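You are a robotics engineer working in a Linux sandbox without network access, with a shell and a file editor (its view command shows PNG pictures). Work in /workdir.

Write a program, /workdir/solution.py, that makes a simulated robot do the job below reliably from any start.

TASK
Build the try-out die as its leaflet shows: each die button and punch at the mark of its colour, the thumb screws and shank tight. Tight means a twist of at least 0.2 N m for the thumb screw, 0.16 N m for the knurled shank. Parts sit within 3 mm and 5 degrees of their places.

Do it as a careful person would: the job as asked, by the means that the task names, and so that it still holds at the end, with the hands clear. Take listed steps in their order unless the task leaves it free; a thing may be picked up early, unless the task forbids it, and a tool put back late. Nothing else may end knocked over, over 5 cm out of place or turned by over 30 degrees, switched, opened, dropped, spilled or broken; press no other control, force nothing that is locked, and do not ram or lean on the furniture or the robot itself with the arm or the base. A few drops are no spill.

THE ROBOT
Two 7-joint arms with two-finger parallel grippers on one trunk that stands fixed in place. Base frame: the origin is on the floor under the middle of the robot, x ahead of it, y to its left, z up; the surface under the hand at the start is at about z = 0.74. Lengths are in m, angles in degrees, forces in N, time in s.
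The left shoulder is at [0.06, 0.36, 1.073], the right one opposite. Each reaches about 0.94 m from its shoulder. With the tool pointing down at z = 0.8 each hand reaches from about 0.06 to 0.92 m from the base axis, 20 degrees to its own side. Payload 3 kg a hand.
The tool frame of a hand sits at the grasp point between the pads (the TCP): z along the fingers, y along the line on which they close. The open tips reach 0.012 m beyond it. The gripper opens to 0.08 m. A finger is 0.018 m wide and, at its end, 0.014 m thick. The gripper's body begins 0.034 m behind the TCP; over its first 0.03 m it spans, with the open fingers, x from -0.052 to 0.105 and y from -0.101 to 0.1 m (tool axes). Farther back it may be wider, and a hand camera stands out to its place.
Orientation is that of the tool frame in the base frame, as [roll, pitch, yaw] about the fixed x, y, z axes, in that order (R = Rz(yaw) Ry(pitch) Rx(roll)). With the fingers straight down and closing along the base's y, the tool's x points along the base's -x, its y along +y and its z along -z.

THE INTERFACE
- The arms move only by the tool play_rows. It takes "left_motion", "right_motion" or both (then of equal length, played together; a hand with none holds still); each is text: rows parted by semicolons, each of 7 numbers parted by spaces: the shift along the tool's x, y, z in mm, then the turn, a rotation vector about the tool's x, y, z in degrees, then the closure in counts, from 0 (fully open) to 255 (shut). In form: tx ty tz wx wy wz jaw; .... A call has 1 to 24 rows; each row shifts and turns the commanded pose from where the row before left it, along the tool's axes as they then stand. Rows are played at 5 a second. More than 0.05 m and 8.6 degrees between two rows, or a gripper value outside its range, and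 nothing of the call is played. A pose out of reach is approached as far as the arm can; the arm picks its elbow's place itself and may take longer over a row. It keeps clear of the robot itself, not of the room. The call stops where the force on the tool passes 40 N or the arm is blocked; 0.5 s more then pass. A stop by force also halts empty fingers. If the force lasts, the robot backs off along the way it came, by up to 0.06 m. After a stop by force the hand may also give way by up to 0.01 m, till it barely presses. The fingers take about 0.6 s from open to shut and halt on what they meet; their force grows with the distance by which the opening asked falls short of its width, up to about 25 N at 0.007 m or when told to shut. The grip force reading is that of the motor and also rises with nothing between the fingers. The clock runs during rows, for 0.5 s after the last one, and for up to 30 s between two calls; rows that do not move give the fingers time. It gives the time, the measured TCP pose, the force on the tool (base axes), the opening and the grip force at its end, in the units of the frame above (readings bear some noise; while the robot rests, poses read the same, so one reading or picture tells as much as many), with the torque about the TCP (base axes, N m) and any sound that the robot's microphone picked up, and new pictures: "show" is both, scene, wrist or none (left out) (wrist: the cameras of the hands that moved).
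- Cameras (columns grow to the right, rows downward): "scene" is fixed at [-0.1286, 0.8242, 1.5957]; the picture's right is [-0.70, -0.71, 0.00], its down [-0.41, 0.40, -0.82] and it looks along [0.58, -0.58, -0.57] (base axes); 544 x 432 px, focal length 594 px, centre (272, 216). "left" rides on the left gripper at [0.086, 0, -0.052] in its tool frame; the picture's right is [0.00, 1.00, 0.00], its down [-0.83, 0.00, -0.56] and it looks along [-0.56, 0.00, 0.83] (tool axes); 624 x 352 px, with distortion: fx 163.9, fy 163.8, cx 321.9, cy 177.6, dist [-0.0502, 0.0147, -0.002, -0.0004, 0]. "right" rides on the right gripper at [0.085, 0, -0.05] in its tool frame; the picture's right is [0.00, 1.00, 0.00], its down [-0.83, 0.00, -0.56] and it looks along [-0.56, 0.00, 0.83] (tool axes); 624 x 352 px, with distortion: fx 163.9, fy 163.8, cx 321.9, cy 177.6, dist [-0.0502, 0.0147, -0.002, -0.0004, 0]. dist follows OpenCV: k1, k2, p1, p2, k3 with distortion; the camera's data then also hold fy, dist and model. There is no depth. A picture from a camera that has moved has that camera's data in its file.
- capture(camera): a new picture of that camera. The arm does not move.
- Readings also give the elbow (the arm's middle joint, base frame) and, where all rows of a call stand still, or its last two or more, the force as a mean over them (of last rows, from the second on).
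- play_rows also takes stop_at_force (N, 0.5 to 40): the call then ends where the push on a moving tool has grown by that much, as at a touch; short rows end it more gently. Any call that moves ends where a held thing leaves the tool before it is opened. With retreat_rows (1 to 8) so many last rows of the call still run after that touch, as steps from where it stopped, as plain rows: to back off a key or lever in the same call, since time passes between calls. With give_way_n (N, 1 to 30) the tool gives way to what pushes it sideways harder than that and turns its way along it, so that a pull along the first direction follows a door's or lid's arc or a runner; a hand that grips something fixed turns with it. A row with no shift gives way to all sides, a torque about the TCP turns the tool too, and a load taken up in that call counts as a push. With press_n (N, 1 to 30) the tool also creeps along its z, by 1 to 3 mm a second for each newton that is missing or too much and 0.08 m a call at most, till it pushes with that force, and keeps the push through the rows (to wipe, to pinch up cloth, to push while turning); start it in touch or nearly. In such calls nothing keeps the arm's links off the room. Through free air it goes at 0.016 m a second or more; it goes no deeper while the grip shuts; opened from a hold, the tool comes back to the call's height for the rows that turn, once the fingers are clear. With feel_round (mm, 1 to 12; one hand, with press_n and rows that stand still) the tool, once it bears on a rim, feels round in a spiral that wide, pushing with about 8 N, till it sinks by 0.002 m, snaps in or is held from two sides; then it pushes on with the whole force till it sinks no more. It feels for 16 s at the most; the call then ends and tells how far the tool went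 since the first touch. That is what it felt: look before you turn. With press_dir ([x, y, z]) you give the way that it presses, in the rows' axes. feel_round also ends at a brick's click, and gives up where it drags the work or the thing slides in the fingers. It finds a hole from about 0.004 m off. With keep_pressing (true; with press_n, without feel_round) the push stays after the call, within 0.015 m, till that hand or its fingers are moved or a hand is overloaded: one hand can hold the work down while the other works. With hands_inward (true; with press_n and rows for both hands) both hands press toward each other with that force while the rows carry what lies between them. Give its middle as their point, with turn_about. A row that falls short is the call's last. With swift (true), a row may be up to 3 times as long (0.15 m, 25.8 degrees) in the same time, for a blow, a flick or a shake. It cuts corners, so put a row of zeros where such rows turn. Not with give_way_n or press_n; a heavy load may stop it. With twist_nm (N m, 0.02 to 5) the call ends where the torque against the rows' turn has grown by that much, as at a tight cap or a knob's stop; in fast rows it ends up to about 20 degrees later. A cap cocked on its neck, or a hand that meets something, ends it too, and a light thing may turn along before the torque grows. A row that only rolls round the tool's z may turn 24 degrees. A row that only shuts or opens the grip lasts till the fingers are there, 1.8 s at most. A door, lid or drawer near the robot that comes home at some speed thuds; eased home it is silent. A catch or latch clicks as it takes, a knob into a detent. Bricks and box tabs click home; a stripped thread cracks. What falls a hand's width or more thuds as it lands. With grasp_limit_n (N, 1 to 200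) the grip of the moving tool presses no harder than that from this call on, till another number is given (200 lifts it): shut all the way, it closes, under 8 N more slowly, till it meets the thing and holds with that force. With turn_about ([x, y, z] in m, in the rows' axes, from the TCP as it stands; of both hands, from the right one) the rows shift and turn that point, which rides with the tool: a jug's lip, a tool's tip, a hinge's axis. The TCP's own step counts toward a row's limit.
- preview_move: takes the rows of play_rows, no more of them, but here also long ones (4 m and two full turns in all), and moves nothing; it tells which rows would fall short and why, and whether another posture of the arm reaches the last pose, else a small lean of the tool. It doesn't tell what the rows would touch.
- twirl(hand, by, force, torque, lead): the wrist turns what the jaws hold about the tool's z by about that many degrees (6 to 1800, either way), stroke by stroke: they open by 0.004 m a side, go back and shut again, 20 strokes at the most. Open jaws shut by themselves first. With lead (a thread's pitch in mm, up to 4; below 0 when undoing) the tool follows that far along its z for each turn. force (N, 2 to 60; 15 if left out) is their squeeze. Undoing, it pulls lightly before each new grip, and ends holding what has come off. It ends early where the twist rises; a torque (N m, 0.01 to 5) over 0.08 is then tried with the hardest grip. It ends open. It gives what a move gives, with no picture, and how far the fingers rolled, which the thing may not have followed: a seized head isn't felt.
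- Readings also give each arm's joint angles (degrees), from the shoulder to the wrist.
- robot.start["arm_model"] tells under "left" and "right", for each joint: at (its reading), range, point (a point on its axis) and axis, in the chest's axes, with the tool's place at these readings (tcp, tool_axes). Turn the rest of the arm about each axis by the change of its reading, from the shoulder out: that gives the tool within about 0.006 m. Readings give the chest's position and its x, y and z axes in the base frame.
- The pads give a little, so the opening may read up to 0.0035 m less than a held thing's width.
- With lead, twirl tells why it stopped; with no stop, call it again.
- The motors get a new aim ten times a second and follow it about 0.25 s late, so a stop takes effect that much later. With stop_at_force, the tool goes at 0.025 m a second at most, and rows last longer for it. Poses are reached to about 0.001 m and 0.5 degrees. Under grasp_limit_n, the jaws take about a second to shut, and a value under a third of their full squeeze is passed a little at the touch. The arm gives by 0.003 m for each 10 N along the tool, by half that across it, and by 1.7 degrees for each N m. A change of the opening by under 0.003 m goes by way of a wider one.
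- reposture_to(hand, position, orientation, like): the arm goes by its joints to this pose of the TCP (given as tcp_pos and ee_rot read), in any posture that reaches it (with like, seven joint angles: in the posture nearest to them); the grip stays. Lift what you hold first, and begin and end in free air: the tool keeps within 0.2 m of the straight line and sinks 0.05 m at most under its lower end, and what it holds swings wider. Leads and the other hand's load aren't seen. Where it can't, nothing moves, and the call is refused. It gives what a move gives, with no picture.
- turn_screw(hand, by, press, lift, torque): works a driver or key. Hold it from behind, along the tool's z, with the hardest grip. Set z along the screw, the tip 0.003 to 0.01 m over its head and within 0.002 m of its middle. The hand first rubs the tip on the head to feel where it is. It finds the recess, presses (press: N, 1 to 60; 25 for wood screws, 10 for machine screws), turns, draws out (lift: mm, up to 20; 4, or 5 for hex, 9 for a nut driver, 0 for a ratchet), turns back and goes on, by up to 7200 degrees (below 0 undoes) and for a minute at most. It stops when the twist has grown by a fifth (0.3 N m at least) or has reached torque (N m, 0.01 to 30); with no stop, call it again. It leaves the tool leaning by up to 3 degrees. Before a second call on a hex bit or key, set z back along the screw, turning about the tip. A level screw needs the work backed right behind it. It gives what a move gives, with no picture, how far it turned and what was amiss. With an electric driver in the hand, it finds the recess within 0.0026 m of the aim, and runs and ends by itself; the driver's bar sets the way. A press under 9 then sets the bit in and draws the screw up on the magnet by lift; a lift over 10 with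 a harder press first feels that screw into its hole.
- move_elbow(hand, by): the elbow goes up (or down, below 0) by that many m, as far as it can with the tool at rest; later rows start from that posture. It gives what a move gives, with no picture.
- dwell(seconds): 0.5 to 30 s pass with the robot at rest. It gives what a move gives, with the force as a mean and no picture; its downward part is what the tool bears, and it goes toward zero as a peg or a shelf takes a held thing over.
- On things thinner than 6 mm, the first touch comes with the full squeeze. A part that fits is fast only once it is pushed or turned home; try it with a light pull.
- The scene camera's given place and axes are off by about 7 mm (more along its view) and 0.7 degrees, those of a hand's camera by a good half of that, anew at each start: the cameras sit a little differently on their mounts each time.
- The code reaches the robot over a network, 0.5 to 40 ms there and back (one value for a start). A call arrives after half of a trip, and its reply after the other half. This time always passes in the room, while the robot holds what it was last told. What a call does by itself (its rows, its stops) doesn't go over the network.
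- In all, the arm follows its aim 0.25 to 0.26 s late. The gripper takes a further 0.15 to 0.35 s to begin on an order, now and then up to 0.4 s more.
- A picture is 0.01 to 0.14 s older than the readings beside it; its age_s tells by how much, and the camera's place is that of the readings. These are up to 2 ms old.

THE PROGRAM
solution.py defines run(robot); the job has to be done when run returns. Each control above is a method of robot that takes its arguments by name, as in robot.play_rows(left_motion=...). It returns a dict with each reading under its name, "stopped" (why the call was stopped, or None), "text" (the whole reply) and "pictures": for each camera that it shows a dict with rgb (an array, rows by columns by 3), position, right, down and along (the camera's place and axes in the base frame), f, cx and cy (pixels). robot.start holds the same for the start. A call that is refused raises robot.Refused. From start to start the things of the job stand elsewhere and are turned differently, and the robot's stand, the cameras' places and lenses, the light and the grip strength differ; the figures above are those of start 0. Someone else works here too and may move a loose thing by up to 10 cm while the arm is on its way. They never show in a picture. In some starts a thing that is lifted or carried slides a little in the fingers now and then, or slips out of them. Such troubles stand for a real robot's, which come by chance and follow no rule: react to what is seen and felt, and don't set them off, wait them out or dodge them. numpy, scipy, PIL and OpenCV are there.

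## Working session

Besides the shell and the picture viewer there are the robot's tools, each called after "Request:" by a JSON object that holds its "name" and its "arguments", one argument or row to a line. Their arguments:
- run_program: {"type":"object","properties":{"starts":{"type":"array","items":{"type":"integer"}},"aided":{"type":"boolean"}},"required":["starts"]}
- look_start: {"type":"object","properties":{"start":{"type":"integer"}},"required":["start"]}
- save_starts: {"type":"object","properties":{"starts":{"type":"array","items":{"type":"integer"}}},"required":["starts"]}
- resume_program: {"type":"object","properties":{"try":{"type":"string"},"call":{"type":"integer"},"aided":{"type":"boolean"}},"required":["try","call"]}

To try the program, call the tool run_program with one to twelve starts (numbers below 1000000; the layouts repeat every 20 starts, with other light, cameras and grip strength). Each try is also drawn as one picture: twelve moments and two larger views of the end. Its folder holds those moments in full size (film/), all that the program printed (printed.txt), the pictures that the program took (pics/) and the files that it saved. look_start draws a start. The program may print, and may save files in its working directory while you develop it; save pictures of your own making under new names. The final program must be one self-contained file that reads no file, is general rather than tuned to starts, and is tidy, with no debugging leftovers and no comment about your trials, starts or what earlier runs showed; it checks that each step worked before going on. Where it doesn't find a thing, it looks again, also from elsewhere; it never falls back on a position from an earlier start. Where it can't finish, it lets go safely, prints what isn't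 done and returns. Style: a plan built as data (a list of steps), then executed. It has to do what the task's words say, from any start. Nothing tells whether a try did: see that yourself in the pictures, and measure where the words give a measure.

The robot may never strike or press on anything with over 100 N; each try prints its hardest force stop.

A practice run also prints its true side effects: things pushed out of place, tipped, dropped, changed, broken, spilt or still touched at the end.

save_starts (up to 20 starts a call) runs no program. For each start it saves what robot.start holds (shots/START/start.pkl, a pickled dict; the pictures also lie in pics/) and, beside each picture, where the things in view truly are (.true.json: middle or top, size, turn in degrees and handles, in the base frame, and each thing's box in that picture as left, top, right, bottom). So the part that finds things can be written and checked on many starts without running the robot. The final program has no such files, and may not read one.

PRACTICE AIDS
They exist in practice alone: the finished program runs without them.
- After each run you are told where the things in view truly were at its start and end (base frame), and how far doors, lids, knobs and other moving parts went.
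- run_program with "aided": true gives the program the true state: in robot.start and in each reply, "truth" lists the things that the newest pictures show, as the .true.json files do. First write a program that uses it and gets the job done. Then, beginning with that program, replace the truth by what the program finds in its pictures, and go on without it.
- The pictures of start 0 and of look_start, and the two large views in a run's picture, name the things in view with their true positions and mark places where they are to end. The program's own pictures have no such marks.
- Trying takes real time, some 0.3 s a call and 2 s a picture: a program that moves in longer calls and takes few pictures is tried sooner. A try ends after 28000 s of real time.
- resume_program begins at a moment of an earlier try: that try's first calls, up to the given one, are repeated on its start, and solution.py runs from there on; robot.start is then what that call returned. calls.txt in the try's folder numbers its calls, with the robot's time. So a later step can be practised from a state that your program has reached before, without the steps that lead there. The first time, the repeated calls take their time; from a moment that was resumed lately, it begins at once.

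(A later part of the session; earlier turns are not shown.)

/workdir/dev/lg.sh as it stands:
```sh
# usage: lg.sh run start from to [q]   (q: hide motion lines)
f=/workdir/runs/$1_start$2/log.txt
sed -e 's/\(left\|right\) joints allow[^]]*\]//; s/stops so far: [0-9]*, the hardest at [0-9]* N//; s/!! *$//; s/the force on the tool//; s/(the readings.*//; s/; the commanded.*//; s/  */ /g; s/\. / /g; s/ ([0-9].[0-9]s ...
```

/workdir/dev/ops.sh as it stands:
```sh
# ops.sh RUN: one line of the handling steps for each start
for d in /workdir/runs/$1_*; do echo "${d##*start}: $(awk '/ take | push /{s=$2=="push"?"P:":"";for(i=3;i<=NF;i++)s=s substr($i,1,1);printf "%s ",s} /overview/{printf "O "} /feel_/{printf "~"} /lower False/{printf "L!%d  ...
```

```bash
cd /workdir; ls runs | tail -12; grep -h PRINT runs/024_start112/log.txt | head -30; sh dev/ops.sh 024 | cut -c1-400
```

```text
023_start98
023_start99
024_start110
024_start111
024_start112
024_start113
024_start114
024_start115
024_start116
024_start117
024_start123
024_start125
 212.0  PRINT fit the gold die button: something is in the way of the fingers at the gold die button
 991.7  PRINT fit the black punch: the black punch slipped
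1084.0  PRINT fit the black punch: no black punch is to be seen
1186.1  PRINT fit the black punch: no black punch is to be seen
1278.0  PRINT fit the black punch: no black punch is to be seen
110: O gdb bdb sdb bc bc gp ds ds pp gp bp sp tp ts ts ks tthac2 OK 1873
111: O gdb bdb sdb bc bc gp ds ds pp T!879 pp P:gp gp gp bp sp tp ts ts ks tthac3 OK 2056
112: O gdb T!212 gdb bdb sdb bc bc gp ds ds pp gp bp T!991 O T!1084 O T!1186 O T!1278 
113: O gdb bdb bdb sdb sdb bc bc T!572 bc gp sp ds ds pp gp bp sp tp ts T!1406 ts ts ks tthac2 OK 2128
114: O gdb bdb sdb bc bc gp ds ds P:pp pp gp bp sp tp ts ts ks tthac2 OK 1878
115: O gdb bdb sdb bc bc gp ds ds pp gp bp sp tp ts ts ks tthac2 OK 1883
116: O gdb bdb sdb bc bc gp ds ds pp gp gp bp sp tp ts ts ks tthac2 OK 1910
117: O gdb T!173 gdb bdb sdb bp bc bc gp ds ds pp gp bp sp tp ts ts ks tthac2 OK 1886
123: O gdb bdb sdb bc bc gp ds ds pp gp bp sp tp ts ts ks tthac2 OK 1826
125: O gdb bdb sdb bc bc gp ds ds pp gp bp sp W!1103 sp sp tp T!1273 tp ts ts ks tthac2 OK 2028
```

```bash
cd /workdir; cat src/70_job.py
```

```text
# ------------------------------------------------------------------ the job

@dataclasses.dataclass(frozen=True)
class Seat:
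    """Where a part belongs, in mm on the part that carries it."""

    kind: Kind
    carrier: Kind
    x: float
    z: float
    slide: float  # how far it goes down from where it first engages
    fall: float   # how much of that it may go by itself
    thread: float = 0  # how far it is then screwed in

    def pose(self, scene):
        return next(body.pose for body in scene.die if body.kind is self.carrier) @ frame((self.x * MM, 0, self.z * MM))

    def target(self, scene):
        return Target.at(Body(self.kind, self.pose(scene)), self.slide * MM, self.fall * MM)

    def holds(self, part, scene):
        """Whether that part sits here, the right way round."""
        poses = self.target(scene).poses
        off = part.middle - apply(poses[0], part.shape.middle)
        off[2] -= np.clip(off[2], -self.thread * MM, 0)
        turned, tilted = (min(angle_between(part.pose[:3, axis], pose[:3, axis]) for pose in poses) for axis in (0, 2))
        return norm(off) < 2.8 * MM and (tilted < 10 if self.kind.is_round else max(turned, tilted) < 3)


class Job:
    """The robot at work. Each step checks its outcome and raises Trouble where that is not right."""

    def __init__(self, robot):
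        self.robot, self.arms = robot, [Arm(robot, "left"), Arm(robot, "right")]
        self.scene = None
        self.glances = []   # the first views, in which the bench is sought
        self.fitted = {}    # the part in each seat
        self.sought = 0     # how many parts were still missing after the last search
        self.origin = None  # where the part in the hand came from

    # moving

    def travel(self, arm, target):
        """Brings a hand to a pose through free air, once the other one is out of the way."""
        if target is not arm.rest:
            self.rest([other for other in self.arms if other is not arm])
            if abs(arm.joints[2]) > 75 and not arm.load:
                with contextlib.suppress(Trouble):
                    self.rest([arm])
                if arm.pose[2, 3] > arm.rest[2, 3] - 0.08:
                    with contextlib.suppress(self.robot.Refused):
                        arm.untwist()
        arm.move(*route(arm, target, self.scene), pace=0.012 if arm.load else 0.03)
        if arm.stopped:
            raise Trouble(arm.stopped)
        arm.raise_elbow()
        arm.settle(target, 4 * MM)
        if mismatch(arm.pose, target) > 8 * MM:
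            raise Trouble(f"the {arm.name} hand fell short")

    def rest(self, arms=None):
        for arm in arms or self.arms:
            if not arm.at_rest:
                self.travel(arm, arm.rest)

    def back_off(self, arm):
        """Lifts a hand out from among the things, by the way that keeps it clearest of them."""
        directions = UP, -arm.pose[:3, 2], UP - arm.pose[:3, 2], UP - self.scene.bench.pose[:3, 0]
        shifts = [0 * UP] + [unit(direction) * run for run in (0.02, 0.04, 0.07, 0.11) for direction in directions]
        ways = [np.array([arm.pose, *along_lines([arm.pose, shifted(arm.pose, shift)], 8 * MM, 8)]) for shift in shifts]
        bodies = self.scene.bodies()
        costs = [np.minimum(crowding(hand(arm.width), way, bodies, True)[1:], 15).sum() / 3 + 20 * norm(shift)
                 for way, shift in zip(ways, shifts)]
        costs += trouble_at(arm, hand(OPEN, 2.5) + hand(arm.width, 2.5), np.array([way[-1] for way in ways]), bodies)
        if np.argmin(costs) and not arm.at_rest:
            arm.play(ways[np.argmin(costs)][1:])

    # looking

    def look_from(self, stations):
        """A view from each of these places over the bench, with the camera turned by the angle given with it."""
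        bench, views = self.scene.bench.pose, []
        for arm, (place, yaw) in itertools.product(self.arms, stations):
            eye = apply(bench, place)
            if arm is min(self.arms, key=lambda arm: arm.distance(eye)):
                poses = np.array([frame(eye, bench[:3, :3]) @ turn("z", angle) for angle in (yaw, -yaw, 0)])
                poses = np.concatenate([poses, shifted(poses, UP * 0.04)]) @ DOWN @ frame(-arm.camera.mount[:3, 3])
                for pose in poses[trouble_at(arm, hand(OPEN, 2.5), poses, self.scene.bodies()) < 3][:1]:
                    arm.grip(OPEN)
                    self.travel(arm, pose)
                    views.append(arm.look())
        return views

    def overview(self, scatter=0.0):
        """Views of the whole bench, from over its front edge and from over its middle."""
        shift = DICE.uniform(-scatter, scatter, 3) * (0.5, 1, 0.2)
        front = [(shift + (-0.21, y, 0.21), yaw) for y, yaw in zip(np.arange(-0.5, 0.51, 0.2), itertools.cycle((-25, 25)))]
        middle = [(shift + (0, y, 0.23), -90 if y > 0.05 else 90) for y in np.arange(0.58, -0.5, -0.145)]
        return self.look_from(front + middle)

    def look_at(self, place, count=3):
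        """Close views of a place, each from another side."""
        arm, views = min(self.arms, key=lambda arm: max(arm.distance(place), 0.7) + 0.08 * arm.at_rest), []
        arm.grip(OPEN)
        for _ in range(count):
            self.travel(arm, viewpoint(arm, place, self.scene, views))
            views.append(arm.look())
        return views

    def survey(self):
        """Finds the bench roughly, then from nearer to its ends, and then all that is on it."""
        for arm in self.arms:
            if self.glances and not self.scene:
                arm.move(nudged(arm.pose, step_between(arm.pose, arm.rest) / 3), stop_at_force=10)
        self.glances += [arm.look() for arm in self.arms]
        self.scene = Scene(self.glances)
        self.scene = Scene(self.glances + self.look_from([((-0.25, y, 0.3), 0) for y in (0.35, -0.35)]))
        views = self.overview()
        self.scene.find_fixtures(views)
        self.scene.find_parts(views)

    def inspect(self, kind, near):
        """The loose part of this kind that is nearest to a place, just seen close up, and the views of it."""
        scene = self.scene
        for _ in range(4):
            self.sought = min(self.sought, scene.missing)
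            if scene.missing > self.sought or all(part.kind is not kind for part in scene.loose):
                views = self.overview(0.07)
                scene.find_die(views)
                scene.find_parts(views)
                self.sought = scene.missing
            known = [part for part in scene.loose if part.kind is kind]
            if not known:
                break
            expected = min(known, key=lambda part: norm(part.middle - near))
            views = self.look_at(expected.sight)
            if scene.die[0].distance(expected.middle) < 0.1 and norm((expected.middle - scene.die[0].middle)[:2]) < 0.11:
                scene.find_die(views)
            scene.find_parts(views, expected.middle, 0.12)
            for part in sorted(scene.loose, key=lambda part: norm(part.middle - expected.middle)):
                if part.kind is kind and part not in known and norm(part.middle - expected.middle) < 0.04:
                    return part, views
            scene.loose = [part for part in scene.loose if part is not expected]
        raise Trouble(f"no {kind.name} is to be seen")

    # handling

    def forget_snags(self):
        for arm in self.arms:
            arm.snags.clear()

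    def take(self, part, views, transfer):
        """Grips a part, after a last look at it, and lifts it."""
        arm, scene = transfer.arm, self.scene
        arm.grip(transfer.opening)
        arm.snags.append(transfer.grasp)
        self.travel(arm, shifted(transfer.grasp, transfer.way_in[-1]))
        view, before = arm.look(), part.middle
        if likeness(part, [Backdrop(view, scene.bodies(but=[part]))]) < -0.05:
            raise Trouble(f"the {part.kind.name} is no longer where it was")
        align([([part], freedom(1, 1))], [*views, view, view], scene.bodies(), (2, 1.5))
        grasp = shifted(transfer.grasp, part.middle - before)
        way = [shifted(grasp, shift) for shift in transfer.way_in]
        arm.settle(way[-1], 1.2 * MM)
        arm.move(*way[-2::-1], grasp, pace=5 * MM, stop_at_force=8)
        if not arm.stopped:
            arm.settle(grasp, 0.8 * MM)
        if mismatch(arm.pose, grasp) > 3 * MM:
            raise Trouble(f"something is in the way of the fingers at the {part.kind.name}")
        arm.grip(0)
        if not -3.5 * MM < arm.width - transfer.width < (2 if part.kind.is_round else 0.8) * MM:
            arm.grip(transfer.opening)
            raise Trouble(f"the fingers did not close on the {part.kind.name}")
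        offset = (inverse(arm.pose) @ grasp)[:3, 3] * (1, 0, 1)
        arm.load = Body(part.kind, shifted(transfer.hold, offset))
        self.origin = Target.at(part, transfer.way_out[-1][2] - 0.015, 5 * MM)
        scene.loose.remove(part)
        self.forget_snags()
        arm.move(*(shifted(grasp, shift) for shift in transfer.way_out), pace=4 * MM)
        if arm.stopped:
            arm.snags.append(grasp)
            raise Trouble(arm.stopped)
        self.check_load(arm)

    def check_load(self, arm):
        """Looks whether the part has slid in the fingers, and if so how it sits now. Gives the view."""
        view, seen = arm.look(), arm.held
        if seen.kind.is_round:
            free, slides = freedom(0.1, 0.1, 1), np.outer((-3, -6, -10, -14) if seen.kind.stands else (-3, -6), UP)
        else:
            free = freedom(1, 0.2, 1, 0.3, 2, 0.2, arm.pose[:3, :3])
            slides = np.outer((-12, -8, -4, 4, 8, 12), arm.pose[:3, 0])
        lock_on([seen], free, [view], [], [shifted(seen.pose, slide * MM) for slide in slides])
        ends = [seen.shape.low * UP, seen.shape.high * UP] if seen.kind.is_round else [seen.shape.low, seen.shape.high]
        if norm(apply(seen.pose, ends) - apply(arm.held.pose, ends)).max() > 2.5 * MM:
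            arm.load.pose = inverse(arm.pose) @ seen.pose
        return view

    def enter_tip(self, arm, entry, depth):
        """Tries a slim part at one spot after another till its tip goes in. Dragged along, it would swing between the pads."""
        spots = lattice(range(-8, 9, 2), (-1.5, 0, 1.5), [0]).reshape(-1, 3) * MM
        spots = apply(turn("z", heading(entry[:, 1]) + 90), spots[np.argsort(norm(spots * (1, 3, 0)))])
        for spot in spots:
            over = shifted(entry, spot)
            arm.settle(shifted(over, UP * 3 * MM))
            arm.move(shifted(over, -UP * depth), pace=2 * MM, give_way_n=2, stop_at_force=6)
            if arm.pose[2, 3] < entry[2, 3] - depth + 4.5 * MM:
                return True
            arm.move(shifted(arm.pose, UP * 5 * MM), pace=5 * MM)
        return False

    def lower(self, arm, goal, slide, fall):
        """Lowers the held part to a pose, feeling round where it stays on a rim. Tells whether it got there."""
        tool = shifted(goal @ inverse(arm.load.pose), UP * fall)
        entry = shifted(tool, UP * (slide - fall))
        if arm.load.kind.stands or not slide:
            arm.settle(shifted(entry, UP * 3 * MM))
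        elif not self.enter_tip(arm, entry, min(slide - fall, 26 * MM)):
            return False
        aim, spirals = tool, [4, 8, 8] if slide else []
        while True:
            start = arm.pose
            arm.move(shifted(aim, UP * (tool[2, 3] - aim[2, 3] - 0.5 * MM)), pace=2 * MM, give_way_n=2, stop_at_force=10)
            if arm.pose[2, 3] < tool[2, 3] + np.clip((slide - fall) / 3, 2 * MM, 5 * MM):
                return norm((arm.pose - tool)[:2, 3]) < 12 * MM
            if arm.pose[2, 3] > start[2, 3] - MM:
                if not spirals:
                    return False
                if arm.pose[2, 3] > entry[2, 3] - 3 * MM and norm((arm.pose - tool)[:2, 3]) > 2 * MM:
                    arm.move(shifted(arm.pose, UP * 3 * MM), shifted(tool, UP * (arm.pose - tool)[2, 3] + UP * 2 * MM))
                arm.play([arm.pose] * 5, press_n=8, feel_round=spirals.pop(0), press_dir=(-arm.pose[2, :3]).tolist())
            aim = arm.pose

    def let_go(self, arm, goal):
        """Opens the fingers a little and lifts them off the part, which is then expected at that pose."""
        part, arm.load = arm.held, None
        arm.grip(min(arm.width + 10 * MM, OPEN))
        self.scene.loose.append(part)
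        self.back_off(arm)
        part.pose = goal

    def put(self, arm, place):
        """Brings the held part to a seat or to another target, and lets it go there."""
        scene, name, on_die = self.scene, arm.load.kind.name, isinstance(place, Seat)
        for _ in range(3):
            target = place.target(scene) if on_die else place
            cost, index, fall = plan_release(arm, arm.load.pose, arm.width, target, scene.bodies())
            if cost >= BLOCKED:
                raise Trouble(f"there is no room to put the {name} down as it is held")
            above = shifted(target.poses[index], UP * (target.slide + 0.015))
            self.travel(arm, above @ inverse(arm.load.pose))
            view = self.check_load(arm)
            if on_die:
                scene.confirm_die(view, arm.held)
                target = place.target(scene)
            if mismatch(above, arm.held.pose) < 8 * MM:
                if self.lower(arm, target.poses[index], target.slide, fall) or not target.slide or place is self.origin:
                    return self.let_go(arm, target.poses[index])
                arm.move(shifted(arm.pose, UP * (view.tool - arm.pose)[2, 3]), pace=4 * MM, give_way_n=2)
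        raise Trouble(f"the {name} does not go in")

    def push(self, part, transfer):
        """Pushes a part along with the shut fingers."""
        arm, start, (shift,) = transfer.arm, transfer.grasp, transfer.way_out
        arm.grip(0)
        arm.snags.append(start)
        self.travel(arm, shifted(start, transfer.way_in[-1]))
        arm.settle(start, 1.2 * MM)
        if not arm.stopped:
            arm.move(shifted(start, shift), shifted(start, shift - unit(shift) * 4 * MM), pace=3 * MM, stop_at_force=15)
            part.pose = shifted(part.pose, (arm.pose - start)[:3, 3] * (1, 1, 0))
            self.forget_snags()
        self.back_off(arm)
        arm.grip(0.02)

    def advance(self, part, views, seat=None, detours=0, waiting=()):
        """Takes a part to its seat, else to an open place, else pushes it free; or first puts aside what is in the way.

        detours: how often it has been moved already. waiting: the parts that this one is in the way of.
        """
        scene = self.scene
        goals = [(0, seat.target(scene))] if seat else []
        goals += [(7 + 2 * detours, target) for target in resting_places(part, scene, waiting)]
        others = [other for other in scene.loose if other not in (part, *waiting) and len(waiting) < 2]
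        tidied = scene.bodies(but=[part, *others]) + [Body(other.kind, other.pose, movable=True) for other in others]
        for plan, aim, bodies in (plan_best, goals, scene.bodies(but=[part])), (plan_best, goals, tidied), (plan_push, scene, tidied):
            transfer = plan(self.arms, part, aim, bodies)
            if transfer.cost >= BLOCKED:
                continue
            for other in in_the_way(transfer, others) if bodies is tidied else []:
                return self.advance(*self.inspect(other.kind, other.middle), waiting=(part, *waiting))
            if not transfer.target:
                return self.push(part, transfer)
            if bodies is not tidied:
                self.take(part, views, transfer)
                return self.put(transfer.arm, seat if seat and transfer.target is goals[0][1] else transfer.target)
        raise Trouble(f"the {part.kind.name} can neither be gripped nor pushed free")

    # the steps

    def draw_shoe(self):
        """Draws the shoe by its posts to where the hands that bring the parts reach it well."""
        scene, shoe = self.scene, self.scene.die[0]
        for _ in range(3):
            if not (drag := plan_drag(self.arms, scene)):
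                return
            post, shift = drag
            grasps, bodies = shifted(SPINS @ DOWN, apply(shoe.pose, post + UP * 0.085)), scene.bodies(but=[shoe])
            costs = np.array([trouble_at(arm, hand(0.03, 2), grasps, bodies)
                              + trouble_at(arm, hand(0.03, 2), shifted(grasps, shift), bodies)
                              + np.abs(grasps[:, :3, 0] @ unit(shift)) + norm(grasps[:, :3, 0] - arm.pose[:3, 0]) / 5
                              for arm in self.arms])
            if costs.min() >= BLOCKED:
                return
            arm, grasp = self.arms[costs.min(1).argmin()], grasps[costs.min(0).argmin()]
            self.travel(arm, shifted(grasp, UP * 0.05))
            scene.find_die([arm.look()])
            top = apply(shoe.pose, post + UP * 0.085)
            if norm(top - grasp[:3, 3]) < 5 * MM:
                arm.grip(0.03)
                arm.move(frame(top, grasp[:3, :3]), pace=5 * MM, stop_at_force=10)
                arm.grip(0)
                if arm.width > 8 * MM:
                    for by in UP * 7 * MM, shift / 2, shift / 2, -UP * 6 * MM:
                        if not arm.stopped:
                            arm.move(shifted(arm.pose, by), pace=5 * MM)
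                    shoe.pose = shifted(shoe.pose, (arm.pose[:3, 3] - top) * (1, 1, 0))
                arm.grip(0.03)
                arm.move(shifted(arm.pose, UP * 0.06), pace=0.01)
            scene.find_die(self.look_at(shoe.sight))

    def fit(self, seat):
        """Goes on till a part is seen to sit in its seat."""
        scene = self.scene
        for detours in range(8):
            part, views = self.inspect(seat.kind, seat.pose(scene)[:3, 3])
            if not seat.holds(part, scene):
                self.advance(part, views, seat, detours)
                part = scene.loose[-1]
                if part.kind is not seat.kind or not seat.holds(part, scene):
                    continue
                views = self.look_at(part.sight)
                scene.find_die(views)
                part.pose = seat.pose(scene) @ turn("z", heading((inverse(seat.pose(scene)) @ part.pose)[:, 0]))
                if not scene.went_down(part, views):
                    continue
            scene.loose.remove(part)
            scene.die.append(part)
            level = seat.pose(scene)[2, 3]
            level = np.clip(part.pose[2, 3], level - seat.thread * MM, level)
            part.pose = frame((*part.middle[:2], level)) @ turn("z", heading(part.pose[:, 0]))
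            self.fitted[seat] = part
            return
        raise Trouble(f"the {seat.kind.name} does not come to sit in its place")

    def tighten(self, seat, lead, tight):
        """Twirls a threaded part in till the twist is well over what counts as tight, and looks whether it is down."""
        if seat not in self.fitted:
            self.fit(seat)
        scene, part = self.scene, self.fitted[seat]
        top = np.r_[seat.pose(scene)[:2, 3], part.hull[:, 2].max()]
        grasps = shifted(SPINS @ DOWN, top - UP * 2 * MM)
        costs = np.array([trouble_at(arm, hand(0.036), grasps, scene.bodies()) + 10 * arm.distance(top)
                          + np.abs(arm.linkage.solve(grasps)[0][:, 6] + 45) / 60 for arm in self.arms])
        arm, grasp = self.arms[costs.min(1).argmin()], grasps[costs.min(0).argmin()]
        self.travel(arm, shifted(grasp, UP * 0.03))
        arm.grip(0.036)
        arm.settle(grasp)
        twist = max((arm.twirl(1.5 * tight, lead) for _ in range(5) if not arm.stopped), default=0)
        arm.grip(0.04)
        self.back_off(arm)
        views = self.look_at(top)
        scene.find_die(views)
        before, part.pose = part.pose, shifted(seat.pose(scene), -UP * seat.thread * MM)
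        if twist < 1.15 * tight or not scene.went_down(part, views):
            part.pose = before
            scene.die.remove(part)
            scene.loose.append(self.fitted.pop(seat))
            raise Trouble(f"the {part.kind.name} is not tight")

    def recover(self):
        """Puts down what a hand still holds, gets the hands clear and looks where the die stands."""
        calm = contextlib.suppress(Trouble, self.robot.Refused)
        for arm in self.arms:
            for target in [self.origin, *resting_places(arm.held, self.scene)] if arm.load else []:
                with calm:
                    if arm.load and not arm.is_shut:
                        self.put(arm, target)
            with calm:
                if arm.load and not arm.is_shut:
                    arm.move(shifted(arm.pose, UP * (BENCH_Z - arm.pose[2, 3])), pace=4 * MM, stop_at_force=8)
            with calm:
                if arm.load:
                    self.let_go(arm, shifted(arm.held.pose, UP * (BENCH_Z + 0.02 - arm.held.middle[2])))
                elif self.scene:
                    self.back_off(arm)
        with calm:
            if self.scene and self.scene.die:
                self.scene.find_die(self.look_at(self.scene.die[0].sight, 2))

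    def attempt(self, step):
        for _ in range(8):
            try:
                step.action(self, *step.arguments)
                return True
            except (Trouble, self.robot.Refused) as trouble:
                print(f"{step.name}: {trouble}")
                self.recover()
        return False


Step = collections.namedtuple("Step", "name action arguments", defaults=[()])

SCREW_SEATS = [Seat(SCREW, TOP_PLATE, x, -2, 18, 6, 6) for x in SCREW_HOLES]
SHANK_SEAT = Seat(SHANK, TOP_PLATE, 0, 19, 7, 1, 3)
SEATS = [
    *(Seat(kind, SHOE, x, 14, 8, 4) for kind, x in zip(BUTTONS, STATIONS)),
    *(Seat(COLLAR, SHOE, x, 22, 82, 48) for x in POSTS),
    Seat(GUIDE_PLATE, SHOE, 0, 38, 66, 12),
    *(Seat(SPRING, SHOE, x, 48, 56, 20) for x in POSTS),
    Seat(PUNCH_PLATE, SHOE, 0, 78, 26, 2),
    *(Seat(kind, GUIDE_PLATE, x, 1.5, 51, 8) for kind, x in zip(PUNCHES, STATIONS)),
    Seat(TOP_PLATE, PUNCH_PLATE, 0, 12, 8, 2),
    *SCREW_SEATS,
]
PLAN = [
    Step("find the parts", Job.survey),
    Step("bring the die shoe within reach", Job.draw_shoe),
    *(Step(f"fit the {seat.kind.name}", Job.fit, (seat,)) for seat in SEATS),
    *(Step("tighten the thumb screw", Job.tighten, (seat, 1.0, 0.2)) for seat in SCREW_SEATS),
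    Step("fit the knurled shank", Job.fit, (SHANK_SEAT,)),
    Step("tighten the knurled shank", Job.tighten, (SHANK_SEAT, 1.25, 0.16)),
    Step("take the hands away", Job.rest),
]


def run(robot):
    job = Job(robot)
    for index, step in enumerate(PLAN):
        if not job.attempt(step):
            print("Not done: " + "; ".join(step.name for step in PLAN[index:-1]))
            job.attempt(PLAN[-1])
            return
    print("The die is built.")
```

```bash
cd /workdir; cat src/50_scene.py; cat dev/sh.py; cat dev/t13.py; cat dev/rl.py
```

```text
# ------------------------------------------------------------------ what stands where

def resting_poses(kind, place):
    """Rough poses in which a part may rest with its middle or its head at a place."""
    shape = kind.shape
    if kind.is_round:
        ways = [np.eye(4)] + [turn("z", a) @ turn("y", tilt)
                              for a in range(0, 180 if kind.ends_alike else 360, 20) for tilt in kind.lies]
        ways += [turn("x", 180)] * (not kind.ends_alike)
        ways += [turn("z", a) @ turn("y", lean) for a in range(0, 360, 45) for lean in (50, 120) if not kind.stands]
        anchors, levels = (shape.middle, UP * (shape.high[2] - 4 * MM)), (0, 12 * MM)
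    else:
        tilts = [np.eye(4), turn("x", 25), turn("x", -25), turn("y", 9), turn("y", -9)]
        ways = [turn("z", a) @ tilt for a in range(0, 180, 10) for tilt in tilts]
        anchors, levels = (shape.middle,), (0, 12 * MM, 22 * MM)
    poses = []
    for way, anchor in itertools.product(ways, anchors):
        pose = shifted(way, place - apply(way, anchor))
        lowest = apply(pose, shape.hull)[:, 2].min()
        poses += [pose] + [shifted(pose, UP * (BENCH_Z + level - lowest)) for level in levels]
    return np.array(poses)


def find_bench(views):
    """The pose, facing the robot, at which the bench covers the most of what looks like it and the least of the room."""
    ticks = np.arange(-100, 101) * 0.015
    grid, patch = lattice(ticks, ticks, [BENCH_Z])[:, :, 0], lattice(ticks[55:-55], ticks[55:-55], [-MM / 2])[:, :, 0]
    backdrops = [Backdrop(view, []) for view in views]
    votes = np.max([[backdrop.evidence(grid, colour)[1] for backdrop in backdrops] for colour in (SLATE, GREEN, BLUE)], 0)
    ayes, noes, options = np.maximum(votes.max(0), 0), np.clip(-votes.sum(0), 0, 1), []
    for spin in (turn("z", angle) for angle in np.arange(-120, 120, 1.5)):
        whole, in_view = (1.0 * (Body(kind, spin).distance(patch) < 0) for kind in (BENCH, BENCH_IN_VIEW))
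        scores = (cv2.filter2D(ayes, -1, whole) - cv2.filter2D(noes, -1, in_view)) * (grid @ spin[:3, 0] > 0.4)
        options.append((scores.max(), shifted(spin, grid.reshape(-1, 3)[scores.argmax()])))
    score, pose = max(options, key=lambda option: option[0])
    if score < 400:
        raise Trouble("the bench is not in sight")
    return pose


def find_flat(kind, backdrops, grid):
    """The best pose of a large thing that stands flat at the height of the bench."""
    places = sightings(kind.colour, backdrops, grid, (6, 6, 0))[:2]
    if not len(places):
        raise Trouble(f"the {kind.name} is not in sight")
    seeds = np.array([frame((*place[:2], BENCH_Z)) @ turn("z", a) for place in places for a in range(0, 360, 10)])
    play = kind.shape.reach / MM / 8
    return best_poses(kind, seeds, freedom(play, play, yaw=6), backdrops, [], 20)[0]


def by_gold_mark(body, backdrops):
    """The body's pose or that pose turned end for end, whichever puts its first mark on something gold."""
    (x0, x1), (y0, y1), (z, _) = body.shape.marks[0]
    patch = lattice(np.linspace(x0 - 3 * MM, x1 + 3 * MM, 9), np.linspace(y0 - 4 * MM, y1 + 4 * MM, 9), [z + MM])

    def warmth(pose):
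        points, total = apply(pose, patch[:, :, 0]), 0
        for backdrop in backdrops:
            light = backdrop.view.light_at(backdrop.view.project(points))[backdrop.evidence(points, GOLD)[0]]
            total += np.sum(light[:, 0] > 2 * light[:, 2])
        return total

    return max((body.pose, body.pose @ turn("z", 180)), key=warmth)


def facing(backdrops, place, count=5):
    """The nearest views that have a place in sight."""
    clear = [backdrop for backdrop in backdrops if backdrop.evidence(place[None] + UP * 5 * MM, ORANGE)[1][0]]
    return sorted(clear or backdrops, key=lambda backdrop: norm(backdrop.eye - place))[:count]


class Scene:
    """All that is known of the room, the tray and board, the die (its shoe first) and the loose parts."""

    def __init__(self, views):
        self.bench = Body(BENCH, find_bench(views))
        self.fixtures, self.die, self.loose = [Body(UNSEEN, self.bench.pose)], [], []

    @property
    def room(self):
        return [self.bench, Body(LEAFLET_STAND, self.bench.pose @ LEAFLET_ON_BENCH), Body(WALLS, self.bench.pose)]

    @property
    def missing(self):
        """How many parts have not been found."""
        return (collections.Counter(PARTS) - collections.Counter(body.kind for body in self.die + self.loose)).total()

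    def bodies(self, but=()):
        return [body for body in (*self.room, *self.fixtures, *self.die, *self.loose) if body not in but]

    def from_front_edge(self, points):
        return apply(inverse(self.bench.pose), points)[..., 0] - BENCH.shape.low[0]

    def from_edges(self, points):
        return np.min((BENCH.shape.high - np.abs(apply(inverse(self.bench.pose), points)))[..., :2], -1)

    def grid(self, spacing, heights, place=None, radius=1.0):
        """Points over the bench, or over the piece of it round a place."""
        middle = np.zeros(3) if place is None else apply(inverse(self.bench.pose), place)
        middle = np.clip(middle, BENCH.shape.low, BENCH.shape.high)
        low, high = np.maximum(middle - radius, BENCH.shape.low), np.minimum(middle + radius, BENCH.shape.high)
        return apply(self.bench.pose, lattice(spread(low[0], high[0], spacing), spread(low[1], high[1], spacing), heights))

    def find_fixtures(self, views):
        """Finds the tray, the board and the shoe, and from them how the cameras sit on the hands."""
        backdrops, found = [Backdrop(view, self.room[:2]) for view in views], []
        for kind in TRAY, BOARD, SHOE:
            body = Body(kind, find_flat(kind, backdrops, self.grid(0.01, [0.015])))
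            if kind is BOARD:
                body.pose = body.pose @ turn("z", 90 * (abs(body.pose[:, 0] @ self.bench.pose[:, 0]) < 0.7))
            if kind is SHOE:
                body.pose = by_gold_mark(body, backdrops)
            found.append(body)
            for backdrop in backdrops:
                backdrop.add(body)
        cameras = list(dict.fromkeys(view.camera for view in views))
        for spans in np.geomspace(8, 1.5, 30), np.geomspace(3, 1.5, 8):
            align([([body], freedom(10, 10, yaw=3)) for body in found], views, [], spans, cameras)
            trays = [Body(TRAY, found[0].pose @ turn("z", angle)) for angle in range(0, 360, 90)]
            found[0] = max(trays, key=lambda tray: agreement([tray], views, []))
        align([([self.bench], freedom(20, 20, yaw=3))], views, found + self.room[1:2], (16, 12, 8, 6, 4, 2))
        self.fixtures, self.die = found[:2], found[2:]

    def find_die(self, views, others=()):
        """Makes the poses of the shoe and of all that is fitted to it agree with new views."""
        shoe, before, others = self.die[0], self.die[0].pose, [*self.bodies(but=self.die), *others]
        if lock_on(self.die, freedom(6, 6, yaw=4), views, others) < 0.45:
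            move_together(self.die, before)
            pose = find_flat(SHOE, [Backdrop(view, others) for view in views], self.grid(0.01, [0.02], shoe.middle, 0.2))
            pose = max((pose, pose @ turn("z", 180)), key=lambda pose: pose[:, 0] @ before[:, 0])
            if lock_on(self.die, freedom(6, 6, yaw=4), views, others, [pose]) < 0.4:
                move_together(self.die, before)
                raise Trouble("the die shoe is not where it was")
        plates = [body for body in self.die if not body.kind.is_round]
        align([([plate], freedom(0.3, 0.3, yaw=0.2)) for plate in plates], views, others + self.die, (2, 1.5, 1.5))

    def confirm_die(self, view, held):
        """Checks in one view, past a part in the hand, that the die stands where it did."""
        plates = [body for body in self.die if not body.kind.is_round]
        others = [*self.bodies(but=self.die), held]
        areas = [coverage(plate.kind, plate.pose[None], [Backdrop(view, [*self.bodies(but=[plate]), held])], plate.middle)
                 for plate in plates]
        score, whole = np.sum(areas, (0, 2))
        if score < -0.2 * whole - 150 * MM ** 2:
            raise Trouble("the die shoe is not where it was")
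        align([(self.die, freedom(0.3, 0.3, yaw=0.1))], [view], others, (2, 1.5, 1.5))

    def went_down(self, part, views):
        """Whether a part is where it is expected: not gone, cocked, stuck higher up or lying across its seat."""
        others = self.bodies(but=[part])
        backdrops = [Backdrop(view, others) for view in views]

        def merit(change):
            trial = Body(part.kind, part.pose @ change)
            align([([trial], freedom(0.15, 0.15, yaw=0.2))], views, others, (2, 1.5, 1.5))
            area = coverage(part.kind, trial.pose[None], backdrops, part.middle)[0][0]
            return max(area, 0) * agreement([trial], views, others)

        right = [frame(UP * height * MM) for height in (0, 1, 2)]
        wrong = [frame(UP * height * MM) for height in (5, 8, 11, 15, 20)]
        wrong += [frame(UP * 2 * MM) @ turn("z", a) @ turn("y", 16) for a in range(0, 360, 30) if part.kind.is_round]
        is_down = max(map(merit, wrong)) < 1.05 * max(map(merit, right)) + 10 * MM ** 2
        align([([part], freedom(0.3, 0.3, yaw=0.2))], views, others, (2, 1.5, 1.5))
        areas = coverage(part.kind, np.array([part.pose, *resting_poses(part.kind, part.sight)]), backdrops, part.middle)[0]
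        lies_across = part.kind.is_round and areas.max() > 1.22 * areas[0] + 10 * MM ** 2
        return is_down and not lies_across and likeness(part, backdrops) > (0.6 if part.kind is SCREW else 0.3)

    def find_parts(self, views, place=None, radius=1.0):
        """Finds the loose parts anew, all over the bench or round a place."""
        doubted = [part for part in self.loose if place is None or norm((part.middle - place)[:2]) < radius]
        backdrops = [Backdrop(view, self.bodies(but=doubted)) for view in views]
        self.loose = [part for part in self.loose if part not in doubted]
        grid = self.grid(4 * MM, np.arange(6, 126, 6) * MM, place, radius + 0.02)
        unfitted = collections.Counter(PARTS) - collections.Counter(body.kind for body in self.die)
        for colour in sorted({kind.colour for kind in unfitted}):
            kinds = [kind for kind in unfitted.elements() if kind.colour == colour]
            places = (sightings(colour, backdrops, grid, (1, 1, 1)) if kinds[0].is_round
                      else sightings(colour, backdrops, grid[::3, ::3], (2, 2, 1)))
            self.find_colour(kinds, places, backdrops, doubted)
        for part in doubted:
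            if (sum(other.kind is part.kind for other in self.loose) < unfitted[part.kind] and likeness(part, backdrops) > -0.1
                    and all(norm(part.middle - other.middle) > 15 * MM for other in self.loose)):
                self.loose.append(part)

    def find_colour(self, kinds, places, backdrops, former):
        """Explains the sightings of one colour by parts of these kinds, the part that explains the most first."""
        def merit(part, near, place, support):
            return plausibility(part.kind, part.pose[None], near, place, support)[0]

        offers, bodies = [], self.bodies()
        for place, kind in itertools.product(places[:2 * len(kinds) + 1], dict.fromkeys(kinds)):
            near = facing(backdrops, place)
            support = [body for body in bodies if body.distance(place) < 2 * kind.shape.reach + 0.02] or [self.bench]
            free = freedom(5, 5, 4, 15, 15, 15) if kind.is_round else freedom(15, 15, 4, 4, 4, 6)
            poses = best_poses(kind, resting_poses(kind, place), free, near, support)[:3]
            poses += [part.pose for part in former if part.kind is kind and part.distance(place) < 0.01]
            offers += [(Body(kind, pose), near, place, support) for pose in poses]
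        while offers := [offer for offer in offers if offer[0].kind in kinds and is_there(*offer[:2]) and merit(*offer) > 0]:
            favourite, near, *where = max(offers, key=lambda offer: merit(*offer))
            rivals = [part for part, *_ in offers if norm(part.middle - favourite.middle) < 0.025
                      and merit(part, near, *where) > 0.65 * merit(favourite, near, *where)]
            views = [backdrop.view for backdrop in near]
            shares = {part: self.sharpen(part, views) for part in rivals}
            part = max(rivals, key=lambda part: merit(part, near, *where) * shares[part])
            offers = [offer for offer in offers if offer[0] not in rivals]
            is_extra = sum(other.kind is part.kind for other in self.die + self.loose) >= PARTS.count(part.kind)
            if shares[part] > (0.5 if is_extra else 0.25):
                if len(part.shape.marks):
                    part.pose = by_gold_mark(part, near)
                kinds.remove(part.kind)
                self.loose.append(part)
                for backdrop in backdrops:
                    backdrop.add(part)

    def sharpen(self, part, views):
        """Lays a part's edges on those in the views and sets it on what bears it. Gives the agreement."""
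        others, about_middle = self.bodies(but=[part]), frame(part.shape.middle)
        if not part.kind.is_round:
            rolled = [part.pose @ about_middle @ turn("x", a) @ inverse(about_middle) for a in (-30, -15, 15, 30)]
            lock_on([part], freedom(4, 4, 1, 3, 1, 2, part.pose[:3, :3]), views, others, rolled)
        align([([part], freedom(1, 1, 1, 3, 3, 3))], views, others, (3, 2, 2, 1.5, 1.5))
        if part.kind.ends_alike and part.tilt > 90:
            part.pose = part.pose @ about_middle @ turn("x", 180) @ inverse(about_middle)
        if np.radians(part.tilt) * part.shape.reach < 1.5 * MM:
            part.pose = frame(part.middle) @ turn("z", heading(part.pose[:, 0])) @ inverse(about_middle)
        poses = np.array([shifted(part.pose, UP * height) for height in np.linspace(4 * MM, -4 * MM, 21)])
        gaps = np.min([body.gaps(part.shape, poses, MM) for body in others], 0)
        if borne := np.argmax(gaps < min(gaps[0], 0) - 0.2 * MM):
            part.pose = poses[borne - 1]
        align([([part], freedom(1, 1, yaw=2))], views, others, (2, 1.5, 1.5))
        return agreement([part], views, others)
# sh.py run start t0 t1 name [half]: crops round the true thing, raw / overlay of belief after / segmentation
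exec(open('/workdir/dev/rl.py').read())
R=Run(sys.argv[1],sys.argv[2]);t0,t1=map(float,sys.argv[3:5]);name=sys.argv[5];half=int(sys.argv[6]) if len(sys.argv)>6 else 45
I=[i for i,d in enumerate(R.D) if t0<=d['t']<=t1][:7];S=R.scene(min(I[-1]+1,len(R.D)-1));rows=[[],[],[]];sc=max(1,110//half)
for i in I:
    v=R.view(i);T=[x for x in v.d['truth'] or [] if x['name']==name];c=min((np.array(x['centre']) for x in T),key=lambda c:norm(c-v.tool[:3,3])) if T else min((b.middle for b in S.bodies() if b.kind.name==name),key=lambda c:norm(c-v.tool[:3,3]))
    B=[b for b in S.bodies() if b.kind.name==name]
    rows[0].append(overlay(v,[],sc,c,half));rows[1].append(overlay(v,B,sc,c,half));rows[2].append(seg(v,sc,c,half))
cv2.imwrite('/tmp/o.png',np.vstack([np.hstack(r) for r in rows]));print(I)
# replays the survey of a run
exec(open('/workdir/dev/t11.py').read().split("\nif __name__")[0])
for n in sys.argv[1:]:
    r,s=n.split('_');R=Run(r,s);t0=time.process_time()
    I=[i for i,d in enumerate(R.D) if not d['scene'] or not d['scene'][2]];R.arms={k:Arm(R,k) for k in R.arms};V=[]
    for i in I:
        d=R.D[i];p=dict(d['pic']);p['rgb']=cv2.imdecode(p['rgb'],1);V.append(View(p,R.arms[d['arm']].camera,d['tool'],d['width']))
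    S=Scene(V[:4]);S.find_fixtures(V[4:]);S.find_parts(V[4:]);T=[t for i in I[4:] for t in R.D[i]['truth'] or []]
    tr=inverse(S.bench.pose)@S.fixtures[0].pose
    o=[x for p in S.loose for x in judge(type('S',(),dict(loose=[p])),T,p.middle,None)]
    print(n,'%.0fs'%(time.process_time()-t0),'tray',(tr[:2,3]/MM).round(),round(heading(tr[:,0])),'missing',S.missing,*o,flush=True)
exec(open('/workdir/dev/load.py').read())
KINDS={k.name:k for k in (*PARTS,SHOE,TRAY,BOARD,BENCH,UNSEEN)}
class Run:
    def __init__(s,run,n):
        f=open(f'/workdir/runs/{int(run):03d}_start{n}/views.pkl','rb');s.start=pickle.load(f);s.D=[];s.X=[]
        try:
            while 1:
                d=pickle.load(f);(s.D if 'pic' in d else s.X).append(d)
        except Exception: pass
        s.arms={k:Arm(s,k) for k in('left','right')}
        for k,a in s.arms.items():
            f=f'/tmp/white_{int(run)}_{n}_{k}.npy'
            if not glob.glob(f):
                [s.view(i) for i in [i for i,d in enumerate(s.D) if d['arm']==k][:12]];np.save(f,a.camera.cast)
            a.camera.whites=[np.load(f)]*20
    def view(s,i):
        d=s.D[i];p=dict(d['pic']);p['rgb']=cv2.imdecode(p['rgb'],1);c=s.arms[d['arm']].camera;c.mount=[e for e in s.D if e['arm']==d['arm']][-1]['mount']
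        v=View(p,c,d['tool'],d['width']);v.d=d;return v
    def scene(s,d):
        if not isinstance(d,dict): d=s.D[d]
        sc=Scene.__new__(Scene);g=[[Body(KINDS[n],p.copy()) for n,p in x] for x in d['scene']];sc.bench=g[0][0];sc.fixtures,sc.die,sc.loose=g[1:];return sc
    def arm(s,d):
        if not isinstance(d,dict): d=s.D[d]
        a=s.arms[d['arm']];a.pose,a.joints,a.width=d['tool'],d['joints'],d['width'];a.opening=d.get('opening',d['width']);a.load=d['load'] and Body(KINDS[d['load'][0]],d['load'][1]);return a
```

```bash
cd /workdir; sh dev/lg.sh 024 112 975 1090 q | cut -c1-200 | head -70
```

```text
 985.4 lock_on black punch 0.35
 985.4 check_load black punch [766.4 215.3 768.3] y12.9 t0.2 err [ 0.4 0.2 -0.2] trueT 0 hold [ 0.8 0 58.4] y180.0 t180.0
 985.4 put black punch
 991.7 PRINT fit the black punch: the black punch slipped
 991.7 recover
1017.5 find_parts missing ['black punch']
1017.5 overview
1084.0 find_parts missing ['black punch'] (13.0s)
1084.0 PRINT fit the black punch: no black punch is to be seen
1084.0 recover
```

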